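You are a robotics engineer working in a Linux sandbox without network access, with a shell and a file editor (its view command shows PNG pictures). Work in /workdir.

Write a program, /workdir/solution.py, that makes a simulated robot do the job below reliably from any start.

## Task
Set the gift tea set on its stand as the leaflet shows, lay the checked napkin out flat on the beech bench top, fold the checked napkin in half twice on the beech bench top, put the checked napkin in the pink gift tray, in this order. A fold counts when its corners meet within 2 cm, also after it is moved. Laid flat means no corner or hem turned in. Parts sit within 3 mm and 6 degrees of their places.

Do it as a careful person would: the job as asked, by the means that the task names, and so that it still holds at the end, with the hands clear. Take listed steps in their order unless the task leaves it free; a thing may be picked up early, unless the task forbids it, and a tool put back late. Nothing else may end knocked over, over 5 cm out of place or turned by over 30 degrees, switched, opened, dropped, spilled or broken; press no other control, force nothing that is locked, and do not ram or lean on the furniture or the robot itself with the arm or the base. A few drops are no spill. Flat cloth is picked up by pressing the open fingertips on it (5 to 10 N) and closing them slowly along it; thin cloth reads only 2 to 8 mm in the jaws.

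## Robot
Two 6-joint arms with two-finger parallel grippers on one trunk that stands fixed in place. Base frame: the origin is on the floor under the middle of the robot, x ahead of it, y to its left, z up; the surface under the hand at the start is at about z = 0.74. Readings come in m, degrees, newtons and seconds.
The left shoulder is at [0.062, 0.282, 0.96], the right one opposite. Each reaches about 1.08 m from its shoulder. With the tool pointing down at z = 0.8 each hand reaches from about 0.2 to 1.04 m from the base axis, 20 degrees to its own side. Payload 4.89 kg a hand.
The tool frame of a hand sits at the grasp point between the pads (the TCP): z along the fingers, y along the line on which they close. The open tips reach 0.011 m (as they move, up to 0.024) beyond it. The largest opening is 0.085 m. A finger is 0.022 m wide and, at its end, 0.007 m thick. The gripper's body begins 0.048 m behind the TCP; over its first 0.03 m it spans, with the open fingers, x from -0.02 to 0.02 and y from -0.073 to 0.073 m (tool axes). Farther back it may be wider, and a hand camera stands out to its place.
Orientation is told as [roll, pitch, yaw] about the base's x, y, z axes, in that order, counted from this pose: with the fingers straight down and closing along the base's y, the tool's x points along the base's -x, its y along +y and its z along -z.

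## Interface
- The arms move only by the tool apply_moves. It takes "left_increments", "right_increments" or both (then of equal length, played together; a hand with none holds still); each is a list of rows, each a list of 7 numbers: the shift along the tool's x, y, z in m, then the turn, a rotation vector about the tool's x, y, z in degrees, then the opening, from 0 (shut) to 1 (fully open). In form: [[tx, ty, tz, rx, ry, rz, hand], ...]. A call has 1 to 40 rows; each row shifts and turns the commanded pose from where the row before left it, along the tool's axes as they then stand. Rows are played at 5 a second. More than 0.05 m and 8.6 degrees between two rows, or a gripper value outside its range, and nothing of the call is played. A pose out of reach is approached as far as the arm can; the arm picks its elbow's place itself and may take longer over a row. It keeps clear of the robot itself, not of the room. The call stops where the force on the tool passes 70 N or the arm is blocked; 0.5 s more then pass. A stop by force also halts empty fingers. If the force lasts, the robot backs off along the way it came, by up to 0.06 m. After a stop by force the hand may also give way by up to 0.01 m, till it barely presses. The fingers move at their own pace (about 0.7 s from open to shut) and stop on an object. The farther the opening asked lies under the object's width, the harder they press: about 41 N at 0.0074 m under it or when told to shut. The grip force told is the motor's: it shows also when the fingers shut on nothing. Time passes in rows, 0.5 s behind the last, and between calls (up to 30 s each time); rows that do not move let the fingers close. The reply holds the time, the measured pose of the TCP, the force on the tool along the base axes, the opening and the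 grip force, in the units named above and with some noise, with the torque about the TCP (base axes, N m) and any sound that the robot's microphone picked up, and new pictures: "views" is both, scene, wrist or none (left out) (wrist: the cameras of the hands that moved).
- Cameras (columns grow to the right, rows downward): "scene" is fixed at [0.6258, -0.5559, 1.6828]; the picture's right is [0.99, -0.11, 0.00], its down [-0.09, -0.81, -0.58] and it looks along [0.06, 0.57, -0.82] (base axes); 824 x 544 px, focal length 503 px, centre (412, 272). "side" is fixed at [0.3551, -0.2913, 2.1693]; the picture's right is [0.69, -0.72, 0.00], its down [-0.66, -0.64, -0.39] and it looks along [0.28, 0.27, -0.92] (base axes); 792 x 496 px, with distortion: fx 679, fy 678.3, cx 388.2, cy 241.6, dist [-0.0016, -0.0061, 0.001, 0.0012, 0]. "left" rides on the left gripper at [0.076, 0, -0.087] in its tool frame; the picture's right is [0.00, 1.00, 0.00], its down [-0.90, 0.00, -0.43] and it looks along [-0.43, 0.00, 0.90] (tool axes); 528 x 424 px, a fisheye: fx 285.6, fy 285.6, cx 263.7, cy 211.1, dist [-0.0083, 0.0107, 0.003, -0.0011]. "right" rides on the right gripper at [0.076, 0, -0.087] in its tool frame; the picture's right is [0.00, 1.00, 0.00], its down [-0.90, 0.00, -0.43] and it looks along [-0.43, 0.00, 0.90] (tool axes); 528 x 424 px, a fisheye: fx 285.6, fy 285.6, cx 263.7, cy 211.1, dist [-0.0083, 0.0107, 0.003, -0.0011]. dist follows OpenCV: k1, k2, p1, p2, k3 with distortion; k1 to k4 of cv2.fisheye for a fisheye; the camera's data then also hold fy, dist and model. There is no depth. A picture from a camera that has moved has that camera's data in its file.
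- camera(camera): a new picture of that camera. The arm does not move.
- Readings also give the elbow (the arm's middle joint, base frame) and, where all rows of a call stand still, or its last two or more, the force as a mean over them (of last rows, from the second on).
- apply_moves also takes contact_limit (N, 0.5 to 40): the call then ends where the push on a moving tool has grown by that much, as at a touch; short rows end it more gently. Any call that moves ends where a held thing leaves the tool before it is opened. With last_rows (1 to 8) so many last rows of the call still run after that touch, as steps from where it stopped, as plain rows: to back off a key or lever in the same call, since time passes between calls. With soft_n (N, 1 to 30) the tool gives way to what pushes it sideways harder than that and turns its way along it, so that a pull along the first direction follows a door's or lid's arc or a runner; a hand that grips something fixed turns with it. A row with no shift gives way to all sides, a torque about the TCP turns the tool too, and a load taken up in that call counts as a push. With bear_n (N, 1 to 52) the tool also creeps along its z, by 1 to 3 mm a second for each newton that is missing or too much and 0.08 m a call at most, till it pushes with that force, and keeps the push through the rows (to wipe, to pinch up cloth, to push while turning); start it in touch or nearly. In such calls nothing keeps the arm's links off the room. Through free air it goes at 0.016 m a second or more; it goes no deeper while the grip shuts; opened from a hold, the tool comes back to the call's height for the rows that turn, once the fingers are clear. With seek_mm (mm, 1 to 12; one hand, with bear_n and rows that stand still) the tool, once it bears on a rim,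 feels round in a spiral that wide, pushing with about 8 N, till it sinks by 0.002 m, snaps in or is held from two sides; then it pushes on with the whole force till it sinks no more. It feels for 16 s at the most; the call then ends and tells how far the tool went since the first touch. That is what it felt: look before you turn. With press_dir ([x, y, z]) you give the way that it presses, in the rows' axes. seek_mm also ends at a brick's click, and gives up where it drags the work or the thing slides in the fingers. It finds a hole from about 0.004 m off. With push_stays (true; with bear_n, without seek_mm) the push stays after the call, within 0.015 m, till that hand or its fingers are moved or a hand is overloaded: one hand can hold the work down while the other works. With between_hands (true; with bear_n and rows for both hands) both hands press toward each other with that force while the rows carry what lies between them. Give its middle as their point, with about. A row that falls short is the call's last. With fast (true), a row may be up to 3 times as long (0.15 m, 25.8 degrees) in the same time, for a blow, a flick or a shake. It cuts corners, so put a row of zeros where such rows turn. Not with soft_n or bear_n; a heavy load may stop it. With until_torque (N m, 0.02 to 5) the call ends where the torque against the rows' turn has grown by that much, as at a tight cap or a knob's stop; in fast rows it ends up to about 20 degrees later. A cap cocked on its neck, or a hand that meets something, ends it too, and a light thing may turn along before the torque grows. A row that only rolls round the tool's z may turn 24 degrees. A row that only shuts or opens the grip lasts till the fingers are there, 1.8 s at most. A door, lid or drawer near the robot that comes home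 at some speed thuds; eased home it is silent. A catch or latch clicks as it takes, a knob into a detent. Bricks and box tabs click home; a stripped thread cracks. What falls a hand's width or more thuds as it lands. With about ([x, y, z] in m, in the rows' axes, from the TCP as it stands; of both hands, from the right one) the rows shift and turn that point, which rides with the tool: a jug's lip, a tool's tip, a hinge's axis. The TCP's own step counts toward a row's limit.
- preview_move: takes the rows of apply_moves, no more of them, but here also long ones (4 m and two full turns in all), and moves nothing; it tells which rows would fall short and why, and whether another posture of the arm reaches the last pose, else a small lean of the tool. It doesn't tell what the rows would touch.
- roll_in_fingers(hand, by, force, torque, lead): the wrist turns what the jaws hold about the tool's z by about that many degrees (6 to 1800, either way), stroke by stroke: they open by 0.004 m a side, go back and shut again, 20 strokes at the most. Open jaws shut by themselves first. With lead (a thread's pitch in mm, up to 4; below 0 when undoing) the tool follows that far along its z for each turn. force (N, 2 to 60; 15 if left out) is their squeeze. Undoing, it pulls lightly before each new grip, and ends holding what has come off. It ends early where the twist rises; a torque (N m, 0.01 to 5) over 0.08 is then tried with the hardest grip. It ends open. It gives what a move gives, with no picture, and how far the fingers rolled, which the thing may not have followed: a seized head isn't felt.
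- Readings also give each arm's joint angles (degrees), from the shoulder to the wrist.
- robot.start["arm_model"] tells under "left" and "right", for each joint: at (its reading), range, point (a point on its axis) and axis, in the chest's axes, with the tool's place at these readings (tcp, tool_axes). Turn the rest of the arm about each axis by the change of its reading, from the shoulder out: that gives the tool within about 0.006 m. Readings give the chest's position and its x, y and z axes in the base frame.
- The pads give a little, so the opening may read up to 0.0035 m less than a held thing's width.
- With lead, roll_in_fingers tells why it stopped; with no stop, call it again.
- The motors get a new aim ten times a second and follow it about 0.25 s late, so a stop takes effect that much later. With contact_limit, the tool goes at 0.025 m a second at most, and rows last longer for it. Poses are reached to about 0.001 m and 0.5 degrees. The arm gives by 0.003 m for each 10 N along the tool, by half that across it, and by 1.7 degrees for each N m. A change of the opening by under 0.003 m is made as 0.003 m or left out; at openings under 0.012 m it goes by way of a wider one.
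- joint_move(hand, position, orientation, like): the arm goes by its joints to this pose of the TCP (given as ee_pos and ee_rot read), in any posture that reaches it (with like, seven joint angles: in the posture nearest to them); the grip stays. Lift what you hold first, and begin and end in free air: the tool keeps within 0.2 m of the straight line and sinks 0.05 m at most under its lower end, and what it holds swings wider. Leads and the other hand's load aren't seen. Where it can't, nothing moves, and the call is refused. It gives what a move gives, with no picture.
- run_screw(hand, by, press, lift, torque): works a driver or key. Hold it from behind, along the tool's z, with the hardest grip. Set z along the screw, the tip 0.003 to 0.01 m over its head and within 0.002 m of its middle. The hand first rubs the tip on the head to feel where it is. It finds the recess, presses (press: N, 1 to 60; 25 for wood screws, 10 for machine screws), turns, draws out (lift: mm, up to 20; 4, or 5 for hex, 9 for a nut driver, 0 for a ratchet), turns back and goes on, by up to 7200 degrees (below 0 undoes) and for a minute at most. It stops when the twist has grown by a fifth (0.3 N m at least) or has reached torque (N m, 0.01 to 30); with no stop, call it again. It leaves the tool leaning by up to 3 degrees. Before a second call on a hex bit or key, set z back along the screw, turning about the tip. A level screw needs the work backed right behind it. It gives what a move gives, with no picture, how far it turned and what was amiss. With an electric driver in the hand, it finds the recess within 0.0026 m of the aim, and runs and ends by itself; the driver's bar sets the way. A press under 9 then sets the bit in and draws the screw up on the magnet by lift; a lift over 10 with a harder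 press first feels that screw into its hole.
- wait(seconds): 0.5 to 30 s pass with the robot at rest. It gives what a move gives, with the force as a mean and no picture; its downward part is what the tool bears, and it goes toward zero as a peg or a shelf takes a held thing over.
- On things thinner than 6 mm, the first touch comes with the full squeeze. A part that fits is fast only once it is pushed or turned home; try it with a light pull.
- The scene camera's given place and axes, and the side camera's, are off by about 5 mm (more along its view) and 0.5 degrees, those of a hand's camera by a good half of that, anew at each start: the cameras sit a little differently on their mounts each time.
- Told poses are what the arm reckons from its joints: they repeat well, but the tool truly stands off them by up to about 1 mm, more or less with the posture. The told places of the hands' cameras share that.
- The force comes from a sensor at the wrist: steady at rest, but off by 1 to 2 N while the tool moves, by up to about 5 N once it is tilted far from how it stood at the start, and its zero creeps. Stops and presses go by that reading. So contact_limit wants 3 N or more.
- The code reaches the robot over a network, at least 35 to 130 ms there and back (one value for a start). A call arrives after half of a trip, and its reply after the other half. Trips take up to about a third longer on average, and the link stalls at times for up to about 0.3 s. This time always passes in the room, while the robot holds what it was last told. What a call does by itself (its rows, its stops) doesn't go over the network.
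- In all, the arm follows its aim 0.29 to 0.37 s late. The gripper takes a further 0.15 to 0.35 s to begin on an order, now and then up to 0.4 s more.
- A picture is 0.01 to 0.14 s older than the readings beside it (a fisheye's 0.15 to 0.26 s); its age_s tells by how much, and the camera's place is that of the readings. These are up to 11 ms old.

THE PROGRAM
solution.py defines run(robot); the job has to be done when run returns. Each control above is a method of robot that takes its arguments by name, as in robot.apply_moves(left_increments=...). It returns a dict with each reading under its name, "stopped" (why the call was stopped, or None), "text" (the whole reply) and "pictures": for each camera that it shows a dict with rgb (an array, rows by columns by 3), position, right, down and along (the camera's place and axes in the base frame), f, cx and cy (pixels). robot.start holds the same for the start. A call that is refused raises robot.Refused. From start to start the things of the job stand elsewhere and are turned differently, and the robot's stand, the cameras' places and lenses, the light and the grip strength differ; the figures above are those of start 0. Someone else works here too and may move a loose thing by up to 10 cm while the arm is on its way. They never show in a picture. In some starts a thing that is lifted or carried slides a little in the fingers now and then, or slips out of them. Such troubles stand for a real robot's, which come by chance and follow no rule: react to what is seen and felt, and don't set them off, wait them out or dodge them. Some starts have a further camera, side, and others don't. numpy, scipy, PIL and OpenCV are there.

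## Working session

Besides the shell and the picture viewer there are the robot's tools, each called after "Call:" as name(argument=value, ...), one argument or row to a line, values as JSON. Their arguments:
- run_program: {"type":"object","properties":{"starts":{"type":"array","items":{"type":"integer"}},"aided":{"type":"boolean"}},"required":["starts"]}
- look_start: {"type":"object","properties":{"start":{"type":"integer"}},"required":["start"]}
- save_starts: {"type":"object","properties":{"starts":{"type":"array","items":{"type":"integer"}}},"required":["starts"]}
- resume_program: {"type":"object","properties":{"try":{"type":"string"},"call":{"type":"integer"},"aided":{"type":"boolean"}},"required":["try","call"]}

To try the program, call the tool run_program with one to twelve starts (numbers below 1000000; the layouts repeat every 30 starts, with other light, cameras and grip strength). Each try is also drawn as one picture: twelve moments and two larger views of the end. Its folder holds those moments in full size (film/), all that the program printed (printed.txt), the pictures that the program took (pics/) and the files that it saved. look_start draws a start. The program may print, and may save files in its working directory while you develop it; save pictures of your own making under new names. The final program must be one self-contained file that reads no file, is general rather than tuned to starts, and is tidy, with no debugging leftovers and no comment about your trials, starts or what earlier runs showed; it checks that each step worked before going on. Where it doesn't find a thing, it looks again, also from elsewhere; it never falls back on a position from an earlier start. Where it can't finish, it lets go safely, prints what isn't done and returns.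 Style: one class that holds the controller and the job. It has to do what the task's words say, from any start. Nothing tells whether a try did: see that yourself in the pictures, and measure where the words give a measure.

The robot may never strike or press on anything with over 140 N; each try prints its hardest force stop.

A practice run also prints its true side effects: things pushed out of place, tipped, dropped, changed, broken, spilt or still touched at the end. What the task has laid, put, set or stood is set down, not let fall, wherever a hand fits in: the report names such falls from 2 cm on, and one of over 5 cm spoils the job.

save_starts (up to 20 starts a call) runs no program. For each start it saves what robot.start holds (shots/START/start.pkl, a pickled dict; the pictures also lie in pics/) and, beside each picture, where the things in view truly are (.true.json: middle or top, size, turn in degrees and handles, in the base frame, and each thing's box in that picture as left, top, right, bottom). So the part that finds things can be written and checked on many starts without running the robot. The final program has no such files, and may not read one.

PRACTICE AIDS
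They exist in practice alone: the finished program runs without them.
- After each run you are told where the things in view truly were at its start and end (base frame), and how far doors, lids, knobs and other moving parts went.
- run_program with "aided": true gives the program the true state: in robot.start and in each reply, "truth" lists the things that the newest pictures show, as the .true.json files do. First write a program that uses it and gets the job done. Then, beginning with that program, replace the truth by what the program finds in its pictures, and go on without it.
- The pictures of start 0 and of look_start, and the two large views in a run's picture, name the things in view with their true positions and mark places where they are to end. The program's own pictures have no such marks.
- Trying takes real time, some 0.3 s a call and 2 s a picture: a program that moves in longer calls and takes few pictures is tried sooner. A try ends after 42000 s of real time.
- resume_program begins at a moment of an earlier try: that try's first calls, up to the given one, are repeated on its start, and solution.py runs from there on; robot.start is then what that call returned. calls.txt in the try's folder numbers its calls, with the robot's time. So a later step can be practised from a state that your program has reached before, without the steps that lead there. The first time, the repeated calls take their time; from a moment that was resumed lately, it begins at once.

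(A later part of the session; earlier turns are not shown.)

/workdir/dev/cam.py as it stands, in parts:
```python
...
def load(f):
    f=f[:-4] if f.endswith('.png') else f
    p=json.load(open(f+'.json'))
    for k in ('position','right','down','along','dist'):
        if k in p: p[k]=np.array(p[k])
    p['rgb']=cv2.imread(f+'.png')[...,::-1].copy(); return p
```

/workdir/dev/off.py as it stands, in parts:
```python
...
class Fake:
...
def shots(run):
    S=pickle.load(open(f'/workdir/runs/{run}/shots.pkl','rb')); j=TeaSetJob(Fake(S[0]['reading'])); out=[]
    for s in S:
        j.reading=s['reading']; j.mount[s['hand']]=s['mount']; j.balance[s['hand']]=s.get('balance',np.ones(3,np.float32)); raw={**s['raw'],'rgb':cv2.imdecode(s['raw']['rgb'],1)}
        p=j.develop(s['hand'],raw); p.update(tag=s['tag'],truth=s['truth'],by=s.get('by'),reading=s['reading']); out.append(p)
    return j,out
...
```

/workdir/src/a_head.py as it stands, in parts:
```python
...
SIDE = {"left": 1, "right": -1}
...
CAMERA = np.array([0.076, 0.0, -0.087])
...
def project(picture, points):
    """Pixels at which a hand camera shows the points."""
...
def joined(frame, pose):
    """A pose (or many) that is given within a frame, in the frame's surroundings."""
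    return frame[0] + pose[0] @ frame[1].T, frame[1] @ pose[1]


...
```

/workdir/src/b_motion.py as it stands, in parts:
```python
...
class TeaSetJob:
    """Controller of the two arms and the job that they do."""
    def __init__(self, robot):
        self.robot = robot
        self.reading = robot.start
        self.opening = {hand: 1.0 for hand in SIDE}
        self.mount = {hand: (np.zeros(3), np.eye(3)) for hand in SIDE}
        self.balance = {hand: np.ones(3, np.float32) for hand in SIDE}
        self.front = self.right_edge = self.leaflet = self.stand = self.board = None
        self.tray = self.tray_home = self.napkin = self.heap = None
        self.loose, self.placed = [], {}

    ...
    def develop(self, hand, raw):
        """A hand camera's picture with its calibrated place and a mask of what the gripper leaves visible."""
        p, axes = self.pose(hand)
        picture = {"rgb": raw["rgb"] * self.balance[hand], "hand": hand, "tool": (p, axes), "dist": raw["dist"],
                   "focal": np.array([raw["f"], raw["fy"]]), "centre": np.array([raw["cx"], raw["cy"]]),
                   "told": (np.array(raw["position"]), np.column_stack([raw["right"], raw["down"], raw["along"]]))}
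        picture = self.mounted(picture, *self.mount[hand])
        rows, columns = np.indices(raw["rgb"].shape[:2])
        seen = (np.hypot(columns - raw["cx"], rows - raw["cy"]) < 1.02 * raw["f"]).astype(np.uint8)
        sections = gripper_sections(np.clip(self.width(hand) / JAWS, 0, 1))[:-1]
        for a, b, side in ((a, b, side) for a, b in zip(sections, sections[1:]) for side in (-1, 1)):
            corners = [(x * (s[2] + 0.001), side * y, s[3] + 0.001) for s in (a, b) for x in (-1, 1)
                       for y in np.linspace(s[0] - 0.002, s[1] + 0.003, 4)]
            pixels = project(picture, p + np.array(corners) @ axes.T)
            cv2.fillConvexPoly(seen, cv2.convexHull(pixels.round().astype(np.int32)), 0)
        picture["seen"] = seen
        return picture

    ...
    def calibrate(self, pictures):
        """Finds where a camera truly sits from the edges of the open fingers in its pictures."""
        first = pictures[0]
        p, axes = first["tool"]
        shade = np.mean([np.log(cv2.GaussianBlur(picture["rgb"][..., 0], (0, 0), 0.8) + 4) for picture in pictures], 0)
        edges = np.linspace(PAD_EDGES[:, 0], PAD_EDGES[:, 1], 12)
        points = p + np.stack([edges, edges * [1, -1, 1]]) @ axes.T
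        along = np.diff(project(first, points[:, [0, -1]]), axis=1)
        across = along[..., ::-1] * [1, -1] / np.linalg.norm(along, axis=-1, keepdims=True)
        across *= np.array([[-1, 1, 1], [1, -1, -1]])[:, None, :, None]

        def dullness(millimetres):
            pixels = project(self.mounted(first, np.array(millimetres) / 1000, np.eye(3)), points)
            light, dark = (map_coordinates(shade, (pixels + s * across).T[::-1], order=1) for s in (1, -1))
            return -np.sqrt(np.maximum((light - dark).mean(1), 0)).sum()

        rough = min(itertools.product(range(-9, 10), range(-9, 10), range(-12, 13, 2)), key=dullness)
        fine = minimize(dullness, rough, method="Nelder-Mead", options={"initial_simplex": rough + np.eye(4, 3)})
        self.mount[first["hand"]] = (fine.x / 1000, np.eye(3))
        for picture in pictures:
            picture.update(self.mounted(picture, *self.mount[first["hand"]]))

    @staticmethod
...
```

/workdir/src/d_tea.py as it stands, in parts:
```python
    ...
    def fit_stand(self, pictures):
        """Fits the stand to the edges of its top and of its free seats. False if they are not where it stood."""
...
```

```bash
cd /workdir && cat src/c_scene.py src/e_tray.py; cat mk.sh dev/log.py dev/off.py dev/m6.py dev/m4.py
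```

```text
    # ------------------------------------------------------------------ the bench and what is on it

    def overview(self, shift=0.0):
        """Four pictures that cover the near part of the bench."""
        pictures = []
        for x, tilt in ((0.43, 0), (0.76, 20)):
            targets = {"left": np.array([x, 0.33 + shift, BENCH]), "right": np.array([x, -0.22 + shift, BENCH])}
            self.travel({hand: self.viewpoint(targets[hand], 0.42, 180, tilt) for hand in SIDE}, 1.0)
            pictures += [self.shoot(hand) for hand in SIDE]
        return pictures

    def balance_colours(self, pictures):
        """Scales each camera's colours so that the beech comes out grey."""
        for hand in SIDE:
            own = [picture for picture in pictures if picture["hand"] == hand]
            image, seen, _ = self.plan_view(own, (0.46, 0.2 * SIDE[hand] - 0.15), (0.85, 0.2 * SIDE[hand] + 0.4), 0.005)
            ratios = np.log((image[seen] + 1) / (image[seen][:, 1:2] + 1))
            warm = ratios[:, 2] < np.median(ratios[:, 2]) + 0.1
            gains = np.exp(-np.median(ratios[warm], 0)).astype(np.float32)
            self.balance[hand] = self.balance[hand] * gains
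            for picture in own:
                picture["rgb"] = picture["rgb"] * gains

    def survey(self):
        for shift in (0.0, 0.07, -0.07):
            pictures = self.overview(shift)
            self.balance_colours(pictures)
            for hand in SIDE:
                self.calibrate([picture for picture in pictures if picture["hand"] == hand])
            if self.read_bench(pictures):
                return pictures
        raise Trouble("the bench, the stand or the tray was not found")

    def read_bench(self, pictures):
        cell = 0.003
        image, seen, places = self.plan_view(pictures, (0.2, -0.7), (1.1, 0.8), cell)
        blue, green, _ = tones(image)
        wood = seen & (blue < 0.3) & (np.abs(green) < 0.1)
        xs, ys = places[:, 0, 0], places[0, :, 1]
        across = wood[:, (ys > -0.3) & (ys < 0.55)].mean(1) > 0.5
        if not across.any():
            return False
        self.front = xs[across.argmax()] + 0.01
        self.right_edge = ys[(wood[(xs > self.front) & (xs < self.front + 0.45)].mean(0) > 0.35).argmax()] + 0.008
        on_bench = seen & (places[..., 0] > self.front) & (places[..., 1] > self.right_edge)
        cloth = self.cloth_mask(image, on_bench, cell)
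        self.napkin = places[cloth].mean(0) if cloth.any() else None
        self.heap = np.insert(places[::4, ::4][cloth[::4, ::4]] + 0.005 * UP, 3, 0.012, axis=1)
        paper = on_bench & ~grown(cloth, 3) & (blue > 0.3) & (green > -0.12) & (places[..., 0] > self.front + 0.36)
        paper &= (places[..., 1] > self.right_edge + 0.2) & (places[..., 1] < self.right_edge + 1.1)
        for blob in blobs(grown(grown(paper, -2), 2), 0.01 / cell ** 2)[:1]:
            self.leaflet = self.foot_line(places[blob])
        self.tray = self.tray_home = self.find_tray(pictures)
        self.stand = self.find_stand(pictures)
        self.board = self.find_board(pictures) if self.stand else None
        return None not in (self.tray, self.stand, self.board)

    @staticmethod
    def foot_line(points):
        """Middle, backward direction and half length of the edge on which the leaflet stands."""
        hull = cv2.approxPolyDP(cv2.convexHull(points[:, :2].astype(np.float32)), 0.004, True)[:, 0]
        edges = [(level(a, BENCH), level(b, BENCH)) for a, b in zip(hull, np.roll(hull, -1, 0))]
        a, b = max(edges, key=lambda e: (e[0][1] - e[1][1]) - 0.7 * abs(e[0][0] - e[1][0]))
        length = np.linalg.norm(b - a)
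        return (a + b) / 2, np.cross(UP, unit(b - a)), max(length / 2, 0.42 - length / 2)

    def find_tray(self, pictures):
        cell = 0.002
        image, seen, places = self.plan_view(pictures, (0.2, -0.7), (1.2, 0.3), cell, BENCH + TRAY[2])
        pink = grown(grown(seen & (tones(image)[1] < -0.11), 2), -2)
        for blob in blobs(pink, 0.004 / cell ** 2)[:2]:
            middle, yaw, sides = rectangle(places[blob])
            if np.abs(sides - 2 * TRAY[0]).max() < 0.025:
                ray = min((middle - picture["position"] for picture in pictures), key=np.linalg.norm)
                for axis, side in zip((heading(yaw), heading(yaw + 90)), sides):
                    middle += axis * np.clip(ray @ axis / 0.15, -1, 1) * (side / 2 - TRAY[0])
                return middle, (yaw + 45) % 90 - 45
        return None

    @staticmethod
    def match(maps, pattern, places, reach_out, yaws):
        """Place (middle, yaw) and score of the best fit of pattern(x, y, yaw), one layer for each map."""
        cell = places[1, 0, 0] - places[0, 0, 0]
        n = int(reach_out / cell)
        x, y = np.mgrid[-n:n + 1, -n:n + 1] * cell
        best = (-np.inf, None)
        for yaw in yaws:
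            c, s, _ = heading(yaw)
            layers = pattern(c * x + s * y, c * y - s * x, yaw)
            score = sum(cv2.filter2D(m.astype(np.float32), -1, layer.astype(np.float32), borderType=cv2.BORDER_CONSTANT)
                        for m, layer in zip(maps, layers))
            i = np.unravel_index(score.argmax(), score.shape)
            if score[i] > best[0]:
                best = (score[i], (level(places[i], BENCH), float(yaw)))
        return best

    def find_stand(self, pictures):
        """The stand is a pale sheet with five dark seats."""
        image, seen, places = self.plan_view(pictures, (self.front, -0.2), (self.front + 0.45, 0.75), 0.003, BENCH + STAND[2])
        blue, green, bright = tones(image, 1.2)
        dark = np.clip(cv2.morphologyEx(bright, cv2.MORPH_BLACKHAT, np.ones((17, 17))) / 0.5, 0, 1) * seen
        pale = np.clip(blue / 0.25, 0, 1) * (blue < 0.9) * (green > -0.12) * seen

        def pattern(x, y, _):
            seat = np.any([np.hypot(x - u, y - v) < r - 0.002 for (u, v), r in zip(SEATS, SEAT_RADII)], 0)
            sheet = (np.abs(x) < STAND[0]) & (np.abs(y) < STAND[1])
            around = (np.abs(x) < STAND[0] + 0.012) & (np.abs(y) < STAND[1] + 0.012) & ~sheet
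            return seat / seat.sum() - (sheet & ~seat) / (sheet & ~seat).sum(), 0.5 * (sheet / sheet.sum() - around / around.sum())

        score, place = self.match((dark, pale), pattern, places, 0.135, np.arange(0, 360, 3))
        self.scores = [score]
        return place if score > 0.45 else None

    def find_board(self, pictures):
        """The board has the bench's colour, so it is found by the shade outside its four edges."""
        rises = 0
        for picture in pictures:
            image, seen, places = self.plan_view([picture], (self.front + 0.1, -0.1), (self.front + 0.5, 0.7), 0.002, BENCH + BOARD[2])
            blue, green, bright = tones(image, 0.6)
            wood = grown(seen, -3) & grown((blue < 0.3) & (np.abs(green) < 0.1), -2) & (box_gap(places, self.stand, STAND) > 0.008)
            slopes = [cv2.blur(slope * wood, size) for slope, size in zip(np.gradient(bright), ((5, 1), (1, 5)))]
            rises = np.maximum(rises, [np.clip((sign * slope - 0.015) / 0.06, 0, 1) for slope in slopes for sign in (1, -1)])

        def pattern(x, y, _):
            def edge(across, along, length):
                weight = (np.exp(-(across / 0.0025) ** 2) - 0.25 * np.exp(-((across - 0.01) / 0.005) ** 2)) * (np.abs(along) < length)
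                return weight / weight[weight > 0].sum()
            return [edge(BOARD[1] - sign * y, x, BOARD[0]) for sign in (1, -1)] + [edge(BOARD[0] + sign * x, y, BOARD[1]) for sign in (1, -1)]

        score, place = self.match(rises, pattern, places, 0.14, np.arange(66, 115, 1.5))
        self.scores.append(score)
        return place if score > 0.6 else None

    @staticmethod
    def cloth_mask(image, where, cell):
        """The napkin: what is paler than beech close to blue checks."""
        blue, green, _ = tones(image, 0.7)
        bluer = cv2.morphologyEx(blue, cv2.MORPH_TOPHAT, np.ones((2 * int(0.008 / cell) + 1,) * 2))
        checks = grown(where & (blue > 0.68) & (bluer > 0.15) & (green > -0.15), 0.013 / cell)
        mask = where & checks & (blue > 0.27) & (green > -0.15)
        found = blobs(grown(grown(mask, 1), -1), 0.0012 / cell ** 2)
        if not found:
            return np.zeros_like(where)
        outlines, _ = cv2.findContours(found[0].astype(np.uint8), cv2.RETR_EXTERNAL, cv2.CHAIN_APPROX_NONE)
        return cv2.fillPoly(np.zeros(mask.shape, np.uint8), outlines, 1) > 0

    # ------------------------------------------------------------------ the tray

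    @staticmethod
    def touching(point, axes, opening=0.0):
        """Pose with the middle of the fingertips over the point and the lower fingertip at its height."""
        tips = gripper_points(opening, 1)[:18] @ axes[2]
        return level(point - tip_reach(opening) * axes[:, 2], point[2] - tips.min()), axes

    def clear(self, poses, opening=0.2, tray=True):
        """Whether the grippers at these poses keep off the tea set, the board, the leaflet and the tray."""
        boxes = [(self.stand, (*STAND[:2], 0.085), 0.015), (self.board, BOARD, 0.005)] + [(self.tray, TRAY, 0.006)] * tray
        for p, axes in poses.values():
            points = p + gripper_points(opening, 0.02) @ axes.T
            if (self.leaflet_gap(points) < 0.01).any() or any(box_gap(points, *box[:2]).min() < box[2] for box in boxes):
                return False
        return True

    def see_tray(self):
        picture = self.look(["right"], self.tray[0], 0.36, (180, 135, 225, 90, 270), (10, 25, 40))
        found = (self.find_tray([picture]) if picture else None) or self.find_tray(self.overview())
        if found is None:
            raise Trouble("the tray was not found")
        self.tray = found

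    def slide_tray(self, middle, yaw):
        """Takes the tray by its near wall and slides it to that place."""
        for attempt in range(4):
            self.see_tray()
            twist = (yaw - self.tray[1] + 45) % 90 - 45
            if np.linalg.norm(self.tray[0] - middle) < 0.018 and abs(twist) < 8:
                return
            for wall, side in itertools.product((180, 270, 90), (-90, 90)):
                start, goal = (self.touching(c + (TRAY[0] - 0.003) * heading(a + wall) + 0.009 * UP, tool(heading(a + wall + side)))
                               for c, a in (self.tray, (middle, self.tray[1] + twist)))
                stations = [{"right": self.aloft(start, BENCH + 0.05)}, {"right": start}, {"right": goal}]
                if self.carriable(stations) and self.clear(stations[1], 0.55, tray=False):
                    break
            else:
                raise Trouble("the tray is out of reach")
            self.travel(stations[0], 0.55)
            if not self.go("right", self.to(*start), step=0.005, contact_limit=4):
                self.go("right", self.to(opening=0.1, rows=4), self.to(opening=0.02), self.to(rows=3))
                try:
                    self.go("right", self.to(*goal), step=0.015, degrees=4)
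                except Trouble:
                    pass
                self.go("right", self.to(opening=0.25), self.to(rows=3))
                self.tray = (middle, yaw)
            self.go("right", self.to(self.pose("right")[0] + 0.04 * UP), step=0.02)
        raise Trouble("the tray could not be moved to its place")

    def carriable(self, stations):
        """Whether the way is free and the tools roll the short way round on it."""
        return self.passable([stations[0], *stations]) and all(
            abs(turns(hand, a[hand], b[hand])[1]) < 175 for a, b in zip(stations, stations[1:]) for hand in b)
cat src/[a-y]_*.py dev/log.py dev/$1.py > solution.py
python3 dev/state.py $2 $3 >> solution.py
python3 -m py_compile solution.py


import pickle, time, traceback, base64, sys
class Proxy:
    def __init__(s,robot,job): s.r=robot; s.j=job; s.n=0; s.start=robot.start; s.Refused=robot.Refused; s.states={}
    def __getattr__(s,name):
        f=getattr(s.r,name)
        def call(**k):
            s.states[s.n]=pickle.dumps({a:v for a,v in s.j.__dict__.items() if a not in('robot','reading','shots','truth','seen_truth','lines')})
            r=f(**k); s.n+=1; return r
        return call
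class Dev(TeaSetJob):
    def __init__(self, robot):
        super().__init__(Proxy(robot,self)); self.shots=[]; self.tag=''; self.truth={}; self.note(robot.start); self.lines=open('log.txt','w')
        if STATE:
            n,st=pickle.loads(base64.b64decode(STATE)); self.__dict__.update(st); self.robot.n=n
            if 'left_ee_pos' not in self.reading: self.reading=robot.wait(seconds=0.5); self.robot.n+=1
            self.opening={h:float(min(1,self.width(h)/JAWS)) if self.width(h)>0.004 else 0.0 for h in SIDE}
    def note(self,r):
        T={}
        for t in r.get('truth') or []: T.setdefault(t['name'],[]).append(t)
        for k,v in T.items():
            if k!='gift teacup' or len(v)>=len(self.truth.get(k,[])): self.truth[k]=v
        self.seen_truth=T
    def log(self,*a):
        with np.printoptions(precision=4,suppress=True,legacy='1.25'): print(self.reading['time_s'],'#%d'%self.robot.n,' '.join(str(x) for x in a).replace('array','').replace('\n',''),file=self.lines,flush=True)
    def shoot(self,hand):
        r=self.robot.camera(camera=hand); self.note(r); raw=dict(r['pictures'][hand])
        self.shots.append(dict(hand=hand,raw={**raw,'rgb':cv2.imencode('.png',raw['rgb'])[1]},tag=self.tag,truth=self.seen_truth,mount=self.mount[hand],balance=self.balance[hand],call=self.robot.n,reading={k:v for k,v in self.reading.items() if k not in('pictures','truth','text','arm_model')}))
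        f=sys._getframe(1); names=[]
        while f and len(names)<4: names.append(f.f_code.co_name); f=f.f_back
        self.shots[-1]['by']=names
        nap=self.seen_truth.get('checked napkin')
        self.log('shot',len(self.shots)-1,hand,'/'.join(names[:3]),([[round(1000*o[0]),round(1000*o[1]),round(1000*o[2]-740)] for o in nap[0]['own_corners']],nap[0]['lies_open']) if nap and self.tag=='cloth' else '')
        return self.develop(hand,raw)
    def told(self,kind,pose):
        c=pose[0]+pose[1]@{'pot':[0.0041,0,0.0235],'lid':[0,0,0.013],'cup':[0.0017,0,0.0115]}[kind]
        out='at %s tilt %.1f yaw %.1f'%((1000*c).round(1),angle(pose[1][:,2],UP),bearing_of(pose[1][:,0]))
        T=self.seen_truth.get({'pot':'gift teapot','lid':'coiled teapot lid','cup':'gift teacup'}[kind])
        if T:
            t=min(T,key=lambda t:np.linalg.norm(t['centre']-c)); out+=' ERR %s true tilt %d yaw %d'%((1000*(c-t['centre'])).round(1),t['tilt'],t['yaw'])
        return out
    def nap(self,label):
        self.note(self.robot.camera(camera='scene')); nap=self.seen_truth.get('checked napkin')
        if nap:
            C=np.array(nap[0]['own_corners']); D=sorted(round(1000*np.linalg.norm(a-b)) for a,b in itertools.combinations(C,2))
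            self.log('NAP',label,[[round(1000*o[0]),round(1000*o[1]),round(1000*o[2]-740)] for o in C],D,nap[0]['lies_open'])
    def finish(self):
        self.robot.states[self.robot.n]=pickle.dumps({a:v for a,v in self.__dict__.items() if a not in('robot','reading','shots','truth','seen_truth','lines')})
        pickle.dump(self.shots,open('shots.pkl','wb')); pickle.dump(self.robot.states,open('states.pkl','wb'))
def run(robot):
    j=Dev(robot)
    try: main(j)
    except Exception as e: print(repr(e)[:200]); j.log(traceback.format_exc())
    j.finish()
import pickle,sys,glob,json
src=''.join(open(f).read() for f in sorted(glob.glob('/workdir/src/[a-y]_*.py')))
exec(compile(src,'all','exec'))
class Fake:
    def __init__(s,start): s.start=start
def job(i): return TeaSetJob(Fake(pickle.load(open(f'/workdir/shots/{i}/start.pkl','rb'))))
def save(name,ims,cols):
    ims=[np.clip(i,0,255).astype(np.uint8) if i.ndim==3 else np.dstack([np.clip(i,0,255).astype(np.uint8)]*3) for i in ims]
    h=max(i.shape[0] for i in ims); w=max(i.shape[1] for i in ims); W=np.zeros((h*((len(ims)+cols-1)//cols),w*cols,3),np.uint8)
    for k,i in enumerate(ims): W[k//cols*h:k//cols*h+i.shape[0],k%cols*w:k%cols*w+i.shape[1]]=i
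    cv2.imwrite('/workdir/v/'+name+'.png',W[...,::-1])
def shots(run):
    S=pickle.load(open(f'/workdir/runs/{run}/shots.pkl','rb')); j=TeaSetJob(Fake(S[0]['reading'])); out=[]
    for s in S:
        j.reading=s['reading']; j.mount[s['hand']]=s['mount']; j.balance[s['hand']]=s.get('balance',np.ones(3,np.float32)); raw={**s['raw'],'rgb':cv2.imdecode(s['raw']['rgb'],1)}
        p=j.develop(s['hand'],raw); p.update(tag=s['tag'],truth=s['truth'],by=s.get('by'),reading=s['reading']); out.append(p)
    return j,out
R21=['021_start%d'%i for i in (0,3,4,7,8,11,19,24,25,22)]
def target(p,D=0.165): t,A=p['tool']; return t+A@(CAMERA+D*np.array([-0.259,0,0.966]))
def crop(p,c,r=50,s=2):
    u,v=project(p,np.array(c,float)); return cv2.resize(cv2.getRectSubPix(p['rgb'],(2*r,2*r),(float(u),float(v))),None,fx=s,fy=s,interpolation=cv2.INTER_CUBIC)
def main(j):
    if not STATE:
        P=j.survey(); j.take_stock(P); j.park('right')
        for part in j.loose: j.log('stock',part[0],j.told(*part))
        j.log('stand',j.fit_stand(j.look_round(j.stand[0],0.21)),j.share)
    j.set_tea(); j.park('left')
def main(j):
    if not STATE: j.survey(); j.park('left'); j.make_room()
    j.tag='cloth'
    for n in (10,5):
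        P=j.lay_out(n); j.log('flat',P); j.nap('flat')
        try:
            P=j.fold(P,True); P=j.fold(P,False); break
        except Trouble as t: j.log('TROUBLE',t,j.reading['stopped']); j.put_down()
    j.fetch_tray(P); j.log('tray',j.tray,j.tray_home)
    a=j.load_tray(P); j.nap('loaded'); j.see_folded(a,(NAPKIN/2,NAPKIN/2))
    j.slide_tray(*j.tray_home); j.park('left','right'); j.nap('end')
```

```bash
cd /workdir && ls; ls dev | head -100; ls tries 2>/dev/null | tail -20; cat dev/tl.sh; cat dev/t_fit0.py dev/t_stock.py
```

```text
__pycache__
dev
lg.sh
mk.sh
mont.py
pics
runs
shots
solution.py
src
start0
truth.py
v
base.py
base2.py
cam.py
e1.py
e10.py
e11.py
e2.py
e3.py
e4.py
e5.py
e6.py
e7.py
e8.py
e9.py
f_cloth_arcfold.txt
kin.py
log.py
m1.py
m2.py
m3.py
m4.py
m5.py
m6.py
off.py
sim.py
state.py
t_after.py
t_cal.py
t_col.py
t_dry.py
t_fing.py
t_first.py
t_fit0.py
t_fit1.py
t_fold.py
t_fold2.py
t_fold3.py
t_fold4.py
t_folded.py
t_home.py
t_load.py
t_mask.py
t_pair.py
t_pair0.py
t_parts.py
t_peek.py
t_plan.py
t_ridge.py
t_sc.py
t_seat.py
t_seq.py
t_shape.py
t_stock.py
t_survey.py
t_tips.py
t_why.py
t_x4.py
tl.sh
tools.py
x1.py
x1v.sh
x2.py
x3.py
x4.py
xl.sh
xv.sh
xx.py
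# usage: sh dev/tl.sh RUN_startN [grep]  -> tea log without shots
grep -v " shot " /workdir/runs/$1/log.txt | grep -E "${2:-.}" | sed -E 's/  +/ /g; s/\[ /[/g; s/ \]/]/g; s/np.float(32|64)//g' | cut -d' ' -f2- | cut -c1-${3:-210}
exec(open('dev/off.py').read())
import time; np.set_printoptions(legacy='1.25')
D=pickle.load(open('/tmp/D21.pkl','rb'))
KIND=['pot','lid','cup','cup','cup','cup']; NAME={'pot':'gift teapot','lid':'coiled teapot lid','cup':'gift teacup'}
F=[]
for run,(j,P) in D.items():
    for k,kind in enumerate(KIND):
        pics=[p for p in P if p['tag']=='part%d'%k]
        if not pics: continue
        c=target(pics[0]); t=min(pics[0]['truth'][NAME[kind]],key=lambda t:np.linalg.norm(t['centre']-c))
        t0=time.time()
        V=[window(p,c,RADIUS[kind]+0.012,0.001) for p in pics]
        pose=search(V,kind,centred(V,c))[0]; t1=time.time()
        V=[window(p,middle_of(kind,pose),RADIUS[kind]+0.004,0.0005) for p in pics]
        pose,e=refine(V,kind,pose,1.5); pose,e=refine(V,kind,pose,0.7)
        print(run[9:],kind,len(pics),'e %.0f'%e,'tilt %.0f/%d'%(angle(pose[1][:,2],UP),t['tilt']),'yaw %.0f/%d'%(bearing_of(pose[1][:,0]),t['yaw']),'z %.1f'%(pose[0][2]*1000),[round(mismatch(v,kind,pose),2) for v in V],flush=True)
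        F.append(dict(run=run,k=k,kind=kind,pose=pose,t=t,V=V))
pickle.dump(F,open('/tmp/F.pkl','wb'))
exec(open('dev/off.py').read())
import time
np.set_printoptions(precision=2,suppress=True,linewidth=170,legacy='1.25')
D=pickle.load(open('/tmp/D21.pkl','rb'))
NAME={'pot':'gift teapot','lid':'coiled teapot lid','cup':'gift teacup'}
for run,(st,P) in D.items():
    j=TeaSetJob(Fake({})); j.__dict__.update(st); t=P[4]['truth']['tea set stand'][0]
    s0=j.stand; out=[]
    for S in [[p for p in P if p['tag']=='stand']]+[[p] for p in P if p['tag']=='stand']:
        j.stand=s0; ok=j.fit_stand(S); out.append(f"{ok} {1000*(j.stand[0]-t['centre'])[:2]} {(j.stand[1]-t['yaw']+180)%360-180:.1f}"+(f" {np.array(j.share)}" if len(S)>1 else ''))
    print(run[9:],*out,sep=' | ')
    t0=time.time(); j.take_stock(P[:4]); out=[]
    for kind,pose in j.loose:
        c=middle_of(kind,pose); T=[t for p in P for t in p['truth'].get(NAME[kind],[])]; t=min(T,key=lambda t:np.linalg.norm(t['centre']-c))
        out.append('%s %.0fmm %.0f/%d'%(kind,1000*np.linalg.norm(t['centre']-c),angle(pose[1][:,2],UP),t['tilt']))
    print('    ',out,'%.0fs'%(time.time()-t0),flush=True)
```

```bash
cd /workdir && cat > dev/t_camoff.py <<'E'
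exec(open('dev/off.py').read())
np.set_printoptions(precision=2,suppress=True,linewidth=170,legacy='1.25')
for run in ['041_start4','041_start0','041_start3','041_start7']:
    j,P=shots(run); P=[p for p in P if p['hand']=='left']
    A=[];b=[]
    for p in P:
        t,R=p['tool']; A.append(np.hstack([R,np.eye(3)])); b.append(p['told'][0]-t)
    A=np.vstack(A);b=np.concatenate(b); x=np.linalg.lstsq(A,b,rcond=None)[0]
    r=(A@x-b).reshape(-1,3)*1000
    print(run,len(P),'tool',x[:3]*1000,'base',x[3:]*1000,'res',r.std(0),np.abs(r).max(0),'mount',j.mount['left'][0]*1000)
    Rc=np.array([p['tool'][1].T@p['told'][1] for p in P]); M=Rotation.from_matrix(Rc).mean()
    print('   ',M.as_matrix().round(4).tolist(),(Rotation.from_matrix(Rc)*M.inv()).as_rotvec(degrees=True).std(0))
    if run=='041_start4':
        for p,e in list(zip(P,r))[:40]: print(p['by'][:2],1000*((p['told'][0]-p['tool'][0])@p['tool'][1]-CAMERA),e,p['reading']['left_ee_rot'])
E
OMP_NUM_THREADS=1 python3 dev/t_camoff.py
```

```text
041_start4 95 tool [ 76.35   0.01 -86.72] base [-1.18  0.84 -1.1 ] res [0.15 0.15 0.15] [0.34 0.5  0.4 ] mount [-1.35  2.84  3.24]
    [[-0.0008, -0.9027, -0.4302], [1.0, -0.001, 0.0003], [-0.0007, -0.4302, 0.9027]] [0.05 0.07 0.03]
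['overview', 'survey'] [1.33 0.85 1.48] [ 0.08  0.   -0.19] [-0.1, 15.2, 0.0]
['overview', 'survey'] [1.66 0.65 1.41] [0.03 0.2  0.15] [0.1, -5.2, 0.0]
['look', 'look_round'] [ 2.13 -0.42  1.29] [ 0.09 -0.2   0.2 ] [0.1, -9.9, -54.9]
['look', 'look_round'] [1.93 0.6  1.08] [-0.14 -0.29 -0.04] [-0.1, -9.8, -25.2]
['look', 'look_round'] [0.52 1.33 1.2 ] [-0.1   0.09 -0.15] [-0.3, -10.0, 55.1]
['look', 'look_round'] [0.4  1.28 1.17] [-0.2   0.03 -0.21] [0.1, -10.1, 55.0]
['look', 'look_round'] [1.51 1.46 1.09] [ 0.34 -0.04 -0.1 ] [-0.1, -9.9, 25.1]
['look', 'look_round'] [ 2.   -0.16  0.95] [-0.18 -0.29 -0.15] [0.3, -10.0, -55.1]
['take_part', 'carry'] [0.18 1.4  1.47] [-0.09 -0.05  0.09] [0.2, 0.2, 57.5]
['carry', 'set_part'] [0.21 1.28 1.63] [-0.18  0.04  0.25] [-0.2, 0.1, 57.5]
['carry', 'set_part'] [-1.05  0.33  1.33] [-0.23 -0.24 -0.05] [0.2, 0.1, 118.1]
['look', 'look_round'] [-0.71  0.81  1.53] [-0.08 -0.18 -0.05] [0.0, -10.0, 104.9]
['look', 'look_round'] [1.32 1.16 1.25] [0.03 0.13 0.02] [0.1, -9.7, 25.0]
['look', 'look_round'] [ 1.96 -0.08  1.22] [-0.29 -0.27  0.1 ] [0.3, -9.9, -54.8]
['look', 'look_round'] [ 1.85 -0.47  1.26] [-0.03  0.03  0.12] [0.0, -9.7, -55.3]
['look', 'look_round'] [2.14 0.16 0.96] [ 0.25  0.02 -0.11] [-0.2, -10.1, -25.0]
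['look', 'look_round'] [0.4  1.62 1.18] [ 0.08 -0.16 -0.2 ] [-0.1, -9.9, 55.3]
['take_part', 'carry'] [0.86 0.61 1.84] [-0.    0.13 -0.02] [1.0, 30.3, -4.1]
['carry', 'set_part'] [1.07 0.74 2.02] [ 0.26 -0.02  0.03] [0.5, 30.4, -4.4]
['carry', 'set_part'] [-0.31 -0.55  1.88] [ 0.09 -0.08 -0.16] [0.8, -35.0, 164.2]
['look', 'look_round'] [-0.77  0.41  1.44] [-0.03  0.1  -0.15] [0.0, -10.0, 130.2]
['look', 'look_round'] [1.39 1.31 1.28] [0.15 0.02 0.06] [0.1, -9.8, 24.9]
['look', 'look_round'] [ 1.74 -0.52  0.83] [-0.02  0.1  -0.31] [0.3, -10.1, -55.2]
['take_part', 'carry'] [2.27 0.37 0.94] [0.18 0.14 0.29] [-0.2, -24.1, -13.7]
['carry', 'set_part'] [2.12 0.49 0.78] [0.08 0.04 0.09] [-0.2, -24.1, -13.7]
['carry', 'set_part'] [0.72 0.98 1.71] [-0.14 -0.13 -0.04] [-0.2, 30.2, -0.3]
['look', 'look_round'] [0.62 1.32 1.44] [-0.07  0.14  0.09] [0.1, -10.1, 55.1]
['look', 'look_round'] [1.43 1.34 1.41] [0.17 0.01 0.2 ] [0.0, -9.9, 24.9]
['look', 'look_round'] [ 1.77 -0.62  1.31] [0.04 0.2  0.16] [0.2, -9.8, -54.9]
['take_part', 'carry'] [0.76 1.37 1.5 ] [-0.12 -0.11  0.12] [-0.1, 0.3, 31.0]
['carry', 'set_part'] [0.86 1.19 1.7 ] [-0.13  0.1   0.32] [0.2, 0.0, 31.5]
['carry', 'set_part'] [ 1.6  -0.74  1.37] [ 0.08  0.09 -0.01] [0.3, 0.2, -61.7]
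['look', 'look_round'] [ 1.61 -0.56  1.06] [-0.08  0.27 -0.11] [-0.1, -10.1, -55.0]
['look', 'look_round'] [1.9  0.35 1.23] [-0.08 -0.04  0.1 ] [0.1, -9.9, -24.9]
['look', 'look_round'] [0.36 1.36 1.58] [-0.21 -0.11  0.19] [-0.1, -10.1, 54.8]
['look', 'look_round'] [0.64 1.75 1.15] [ 0.33 -0.03 -0.2 ] [0.1, -9.9, 55.3]
['look', 'look_round'] [1.09 1.08 1.45] [-0.25  0.1   0.19] [-0.1, -10.1, 25.0]
['look', 'look_round'] [ 1.7  -0.35  0.9 ] [-0.18  0.05 -0.25] [-0.1, -10.0, -55.1]
['take_part', 'carry'] [1.9  0.48 1.24] [ 0.23  0.05 -0.14] [0.0, 0.1, -12.5]
['carry', 'set_part'] [1.72 0.62 1.54] [ 0.03 -0.05  0.16] [0.0, 0.1, -12.5]
041_start0 77 tool [ 76.3    0.   -86.83] base [ 1.02  0.39 -0.95] res [0.16 0.16 0.17] [0.42 0.39 0.39] mount [0.45 0.73 1.58]
    [[0.0009, -0.9029, -0.4299], [1.0, 0.0004, 0.0014], [-0.0011, -0.4299, 0.9029]] [0.04 0.08 0.03]
041_start3 77 tool [ 76.34   0.02 -86.26] base [ 0.95  1.04 -0.64] res [0.18 0.17 0.13] [0.53 0.45 0.29] mount [1.33 1.59 5.19]
    [[0.0001, -0.9028, -0.43], [1.0, 0.0003, -0.0006], [0.0007, -0.43, 0.9028]] [0.07 0.05 0.03]
041_start7 77 tool [ 76.31   0.   -86.75] base [ 0.78 -1.   -0.95] res [0.19 0.17 0.17] [0.52 0.46 0.43] mount [ 5.31 -0.94 -1.11]
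    [[-0.0004, -0.9029, -0.4298], [1.0, -0.0003, -0.0003], [0.0001, -0.4298, 0.9029]] [0.05 0.03 0.03]
```

```bash
cd /workdir && python3 - <<'E'
import re
s=open('src/b_motion.py').read()
s=s.replace('self.mount = {hand: (np.zeros(3), np.eye(3)) for hand in SIDE}','self.mount = {hand: CAMERA for hand in SIDE}')
s=s.replace('''                   "told": (np.array(raw["position"]), np.column_stack([raw["right"], raw["down"], raw["along"]]))}
        picture = self.mounted(picture, *self.mount[hand])
''','''                   "position": p + axes @ self.mount[hand], "axes": np.column_stack([raw["right"], raw["down"], raw["along"]])}
''')
s=s.replace('''    @staticmethod
    def mounted(picture, shift, twist):
        position, axes = picture["told"]
        return {**picture, "position": position + axes @ shift, "axes": axes @ twist}

''','')
s=s.replace('''            pixels = project(self.mounted(first, np.array(millimetres) / 1000, np.eye(3)), points)
''','''            pixels = project({**first, "position": p + axes @ CAMERA + first["axes"] @ millimetres / 1000}, points)
''')
s=s.replace('''        self.mount[first["hand"]] = (fine.x / 1000, np.eye(3))
        for picture in pictures:
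            picture.update(self.mounted(picture, *self.mount[first["hand"]]))
''','''        self.mount[first["hand"]] = CAMERA + first["axes"] @ fine.x / 1000 @ axes
        for picture in pictures:
            picture["position"] = joined(picture["tool"], (self.mount[first["hand"]], np.eye(3)))[0]
''')
open('src/b_motion.py','w').write(s)
s=open('dev/off.py').read()
s=s.replace("j.mount[s['hand']]=s['mount']; ","j.mount[s['hand']]=s['mount'] if not isinstance(s['mount'],tuple) else j.mount[s['hand']]; ")
s=s.replace("out.append(p)\n    return j,out","""p['told']=np.array(raw['position']); out.append(p)
        if len(out)==4 and isinstance(s['mount'],tuple):
            for h in SIDE:
                if [q for q in out if q['hand']==h]: j.calibrate([q for q in out if q['hand']==h])
    return j,out""")
open('dev/off.py','w').write(s)
E
cat dev/t_col.py dev/t_parts.py | head -60; grep -n "mount\|told" src/*.py | grep -v "self.told"
```

```text
exec(open('dev/t_parts.py').read().split("if __name__")[0])
import os
D={}
for run in R21:
    j,P=prep(run); D[run]=({k:v for k,v in j.__dict__.items() if k!='robot'},P)
pickle.dump(D,open('/tmp/D21.pkl','wb'))
exec(open('dev/off.py').read())
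np.set_printoptions(precision=4,suppress=True,linewidth=170)
def prep(run):
    j,P=shots(run)
    j.balance_colours(P[:4])
    for p in P[4:]: p['rgb']=p['rgb']*j.balance[p['hand']]
    for h in SIDE: j.calibrate([p for p in P[:4] if p['hand']==h])
    for p in P[4:]: p.update(j.mounted(p,*j.mount[p['hand']]))
    j.read_bench(P[:4])
    return j,P
if __name__=='__main__':
    ims=[]
    for run in sys.argv[1:]:
        j,P=prep('021_start'+run)
        for k in range(3):
            for p in [p for p in P if p['tag']=='part%d'%k]:
                ims.append(crop(p,target(p),70,2))
        print(run,{k:[{a:b for a,b in t.items() if a not in('box','name')} for t in v] for k,v in P[7]['truth'].items() if 'tea' in k or 'lid' in k or 'board' in k})
    save('sc',ims,6)
src/b_motion.py:12:        self.mount = {hand: CAMERA for hand in SIDE}
src/b_motion.py:168:                   "position": p + axes @ self.mount[hand], "axes": np.column_stack([raw["right"], raw["down"], raw["along"]])}
src/b_motion.py:198:        self.mount[first["hand"]] = CAMERA + first["axes"] @ fine.x / 1000 @ axes
src/b_motion.py:200:            picture["position"] = joined(picture["tool"], (self.mount[first["hand"]], np.eye(3)))[0]
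```

```bash
cd /workdir && sed -i '/for h in SIDE: j.calibrate/d; /p.update(j.mounted/d' dev/t_parts.py && OMP_NUM_THREADS=1 python3 dev/t_col.py && cat > dev/t_stand.py <<'E'
exec(open('dev/off.py').read())
np.set_printoptions(precision=1,suppress=True,linewidth=170,legacy='1.25')
D=pickle.load(open('/tmp/D21.pkl','rb'))
for run,(st,P) in D.items():
    j=TeaSetJob(Fake({})); j.__dict__.update(st); t=P[4]['truth']['tea set stand'][0]
    s0=j.stand; out=[]
    L=[p for p in P if p['hand']=='left']
    off=np.mean([p['told']-p['tool'][0]-p['tool'][1]@CAMERA for p in L],0)
    for S in [[p for p in P if p['tag']=='stand']]+[[p] for p in P if p['tag']=='stand']:
        j.stand=s0; ok=j.fit_stand(S); out.append(f"{1000*(j.stand[0]-t['centre'])[:2]} {(j.stand[1]-t['yaw']+180)%360-180:.1f}"+(f" {np.array(j.share)}" if len(S)>1 else ''))
    print(run[9:],'off',1000*off,*out,sep=' | ')
E
OMP_NUM_THREADS=1 python3 dev/t_stand.py; OMP_NUM_THREADS=1 python3 dev/t_fit0.py
```

```text
0 | off | [ 0.7  0.3 -1.2] | [0.5 0.2] -0.7 [  1.  588.    0.3   0.   -0. ] | [0.3 0.1] -0.7 | [0.5 0.1] -0.7 | [0.7 0.3] -0.7
3 | off | [ 0.8  1.  -1.4] | [-0.2  1. ] 0.5 [  1.  589.    0.5   0.    0. ] | [0.3 0.2] 0.6 | [0.1 1.4] 0.5 | [-1.   1.2] 0.6
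4 | off | [-1.4  0.9 -1.4] | [0.  0.2] 0.1 [  1.  576.    0.3  -0.   -0.2] | [0.2 0.3] 0.1 | [0.  0.1] 0.1 | [-0.1  0. ] 0.1
7 | off | [ 0.5 -1.1 -1.2] | [0.1 0.2] -0.3 [  1.  578.    0.5   0.   -0. ] | [-0.6 -0.2] -0.2 | [0.3 0.2] -0.4 | [0.5 0.7] -0.3
8 | off | [-0.3  1.1 -1.2] | [ 0.4 -0.2] -0.3 [  1.  590.    0.3  -0.    0.2] | [ 0.9 -0.1] -0.3 | [ 0.3 -0.3] -0.4 | [ 0.  -0.3] -0.4
11 | off | [-1.1 -0.9 -1.3] | [0.1 0.5] -0.1 [  1.  597.    0.3   0.   -0. ] | [-0.2  0.3] -0.1 | [0.1 0.4] -0.1 | [0.2 0.8] -0.0
19 | off | [-1.1 -0.2 -1. ] | [ 0.9 -1. ] -0.1 [  1.  583.    0.3   0.    0.2] | [-0.1 -0.9] -0.1 | [ 1.2 -0.7] -0.0 | [ 1.3 -1.4] -0.1
24 | off | [-0.2 -1.4 -1.3] | [ 0.4 -0.4] 0.1 [  1.  589.    0.3   0.    0.2] | [-0.2 -1.3] 0.3 | [ 0.5 -0.4] 0.1 | [ 0.5 -0.1] 0.1
25 | off | [ 0.1 -1.4 -1.3] | [-0.4 -0.4] 0.7 [  1.  574.    0.3   0.    0.2] | [-0.9 -0. ] 0.7 | [-0.5 -0.7] 0.7 | [ 0.1 -0.5] 0.6
22 | off | [ 0.1  0.9 -1. ] | [-0.5 -0.1] -0.1 [  1.  578.    0.3   0.   -0.2] | [-0.2  0.2] -0.0 | [-0.4 -0.3] -0.1 | [-0.8 -0.3] -0.1
0 pot 3 e 2065 tilt 93/93 yaw 8/9 z 759.4 [0.12, 0.09, 0.12]
0 lid 3 e 33 tilt 0/0 yaw 31/-90 z 746.8 [0.02, 0.02, 0.02]
0 cup 3 e 410 tilt 43/42 yaw 48/49 z 748.8 [0.07, 0.06, 0.11]
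0 cup 3 e 223 tilt 0/0 yaw -33/-32 z 753.3 [0.04, 0.04, 0.06]
0 cup 3 e 295 tilt 0/0 yaw -102/-102 z 753.1 [0.05, 0.07, 0.06]
0 cup 3 e 283 tilt 0/0 yaw 83/83 z 753.0 [0.04, 0.08, 0.05]
3 pot 3 e 3485 tilt 0/0 yaw 143/143 z 753.1 [0.17, 0.09, 0.09]
3 lid 3 e 127 tilt 56/55 yaw 29/-143 z 745.9 [0.04, 0.06, 0.04]
3 cup 3 e 468 tilt 0/0 yaw -90/-90 z 753.6 [0.08, 0.09, 0.05]
3 cup 3 e 406 tilt 0/0 yaw -90/-90 z 753.7 [0.07, 0.07, 0.06]
3 cup 3 e 419 tilt 0/0 yaw -71/-71 z 753.3 [0.09, 0.08, 0.06]
3 cup 3 e 463 tilt 40/40 yaw -141/-141 z 748.9 [0.06, 0.13, 0.05]
4 pot 3 e 2167 tilt 0/0 yaw 57/57 z 752.5 [0.16, 0.1, 0.05]
4 lid 3 e 68 tilt 123/121 yaw -112/115 z 755.8 [0.03, 0.03, 0.02]
4 cup 3 e 182 tilt 106/106 yaw -177/-177 z 755.6 [0.02, 0.06, 0.03]
4 cup 3 e 352 tilt 43/41 yaw 43/44 z 748.6 [0.06, 0.07, 0.08]
4 cup 3 e 202 tilt 0/0 yaw -12/-12 z 752.8 [0.04, 0.03, 0.05]
4 cup 3 e 145 tilt 106/106 yaw 99/98 z 755.4 [0.03, 0.04, 0.03]
7 pot 3 e 619 tilt 176/177 yaw -101/-101 z 785.2 [0.02, 0.07, 0.04]
7 lid 3 e 44 tilt 123/121 yaw -119/-32 z 755.7 [0.02, 0.02, 0.02]
7 cup 3 e 436 tilt 39/39 yaw 59/57 z 748.2 [0.06, 0.09, 0.1]
7 cup 3 e 270 tilt 1/0 yaw 132/132 z 753.3 [0.04, 0.06, 0.07]
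7 cup 3 e 241 tilt 0/0 yaw -177/-177 z 753.2 [0.03, 0.07, 0.05]
7 cup 3 e 364 tilt 1/0 yaw -179/-179 z 753.2 [0.04, 0.1, 0.07]
8 pot 3 e 1994 tilt 93/93 yaw -6/-6 z 760.3 [0.12, 0.12, 0.1]
8 lid 3 e 28 tilt 1/0 yaw 12/-90 z 747.5 [0.02, 0.02, 0.02]
8 cup 3 e 433 tilt 0/0 yaw 172/172 z 753.7 [0.1, 0.07, 0.08]
8 cup 3 e 160 tilt 107/106 yaw 6/6 z 756.7 [0.04, 0.04, 0.04]
8 cup 3 e 302 tilt 0/0 yaw -90/-90 z 753.8 [0.06, 0.06, 0.06]
8 cup 3 e 339 tilt 1/0 yaw -10/-9 z 753.9 [0.05, 0.06, 0.08]
11 pot 3 e 1686 tilt 0/0 yaw 100/100 z 752.8 [0.17, 0.08, 0.09]
11 lid 3 e 79 tilt 0/0 yaw 23/-90 z 746.8 [0.02, 0.04, 0.02]
11 cup 3 e 459 tilt 50/48 yaw 44/45 z 750.0 [0.11, 0.11, 0.04]
11 cup 3 e 669 tilt 0/0 yaw 176/176 z 753.0 [0.05, 0.08, 0.06]
11 cup 3 e 383 tilt 1/0 yaw 144/143 z 752.9 [0.05, 0.11, 0.05]
11 cup 3 e 9365 tilt 98/0 yaw -162/176 z 766.3 [1.16, 1.44, 1.3]
19 pot 3 e 1884 tilt 94/93 yaw 70/71 z 760.2 [0.1, 0.12, 0.09]
19 lid 3 e 91 tilt 0/0 yaw 43/-90 z 746.8 [0.03, 0.05, 0.04]
19 cup 3 e 384 tilt 1/0 yaw -160/-160 z 752.8 [0.05, 0.1, 0.07]
19 cup 3 e 365 tilt 1/0 yaw -1/-1 z 753.1 [0.05, 0.07, 0.08]
19 cup 3 e 586 tilt 41/38 yaw -141/-141 z 748.7 [0.09, 0.13, 0.11]
19 cup 3 e 452 tilt 1/0 yaw -44/-44 z 753.0 [0.06, 0.1, 0.09]
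24 pot 3 e 2108 tilt 94/93 yaw 4/4 z 759.9 [0.12, 0.11, 0.1]
24 lid 3 e 56 tilt 1/0 yaw 57/-90 z 746.4 [0.02, 0.03, 0.03]
24 cup 3 e 469 tilt 49/48 yaw 52/51 z 750.1 [0.05, 0.12, 0.09]
24 cup 3 e 227 tilt 1/0 yaw 95/95 z 753.2 [0.03, 0.04, 0.04]
24 cup 3 e 193 tilt 1/0 yaw 173/173 z 753.2 [0.03, 0.05, 0.05]
24 cup 3 e 240 tilt 1/0 yaw -20/-19 z 753.4 [0.03, 0.05, 0.05]
25 pot 3 e 2077 tilt 0/0 yaw -6/-6 z 752.9 [0.11, 0.09, 0.08]
25 lid 3 e 36 tilt 0/0 yaw 19/-90 z 746.7 [0.02, 0.02, 0.02]
25 cup 3 e 420 tilt 50/50 yaw -40/-39 z 750.6 [0.1, 0.07, 0.06]
25 cup 3 e 300 tilt 0/0 yaw -90/-90 z 753.1 [0.04, 0.05, 0.06]
25 cup 3 e 360 tilt 1/0 yaw -90/-90 z 753.1 [0.05, 0.07, 0.06]
25 cup 3 e 275 tilt 36/37 yaw -62/-62 z 747.8 [0.07, 0.05, 0.05]
22 pot 3 e 4149 tilt 0/0 yaw -86/-86 z 752.3 [0.19, 0.1, 0.14]
22 lid 3 e 48 tilt 0/0 yaw 33/-86 z 746.6 [0.02, 0.02, 0.03]
22 cup 3 e 337 tilt 0/0 yaw -135/-134 z 753.6 [0.05, 0.07, 0.08]
22 cup 3 e 290 tilt 0/0 yaw 23/23 z 753.1 [0.04, 0.06, 0.07]
22 cup 3 e 400 tilt 1/0 yaw -75/-75 z 753.3 [0.04, 0.06, 0.09]
22 cup 3 e 190 tilt 107/106 yaw -77/-78 z 755.8 [0.05, 0.04, 0.05]
```

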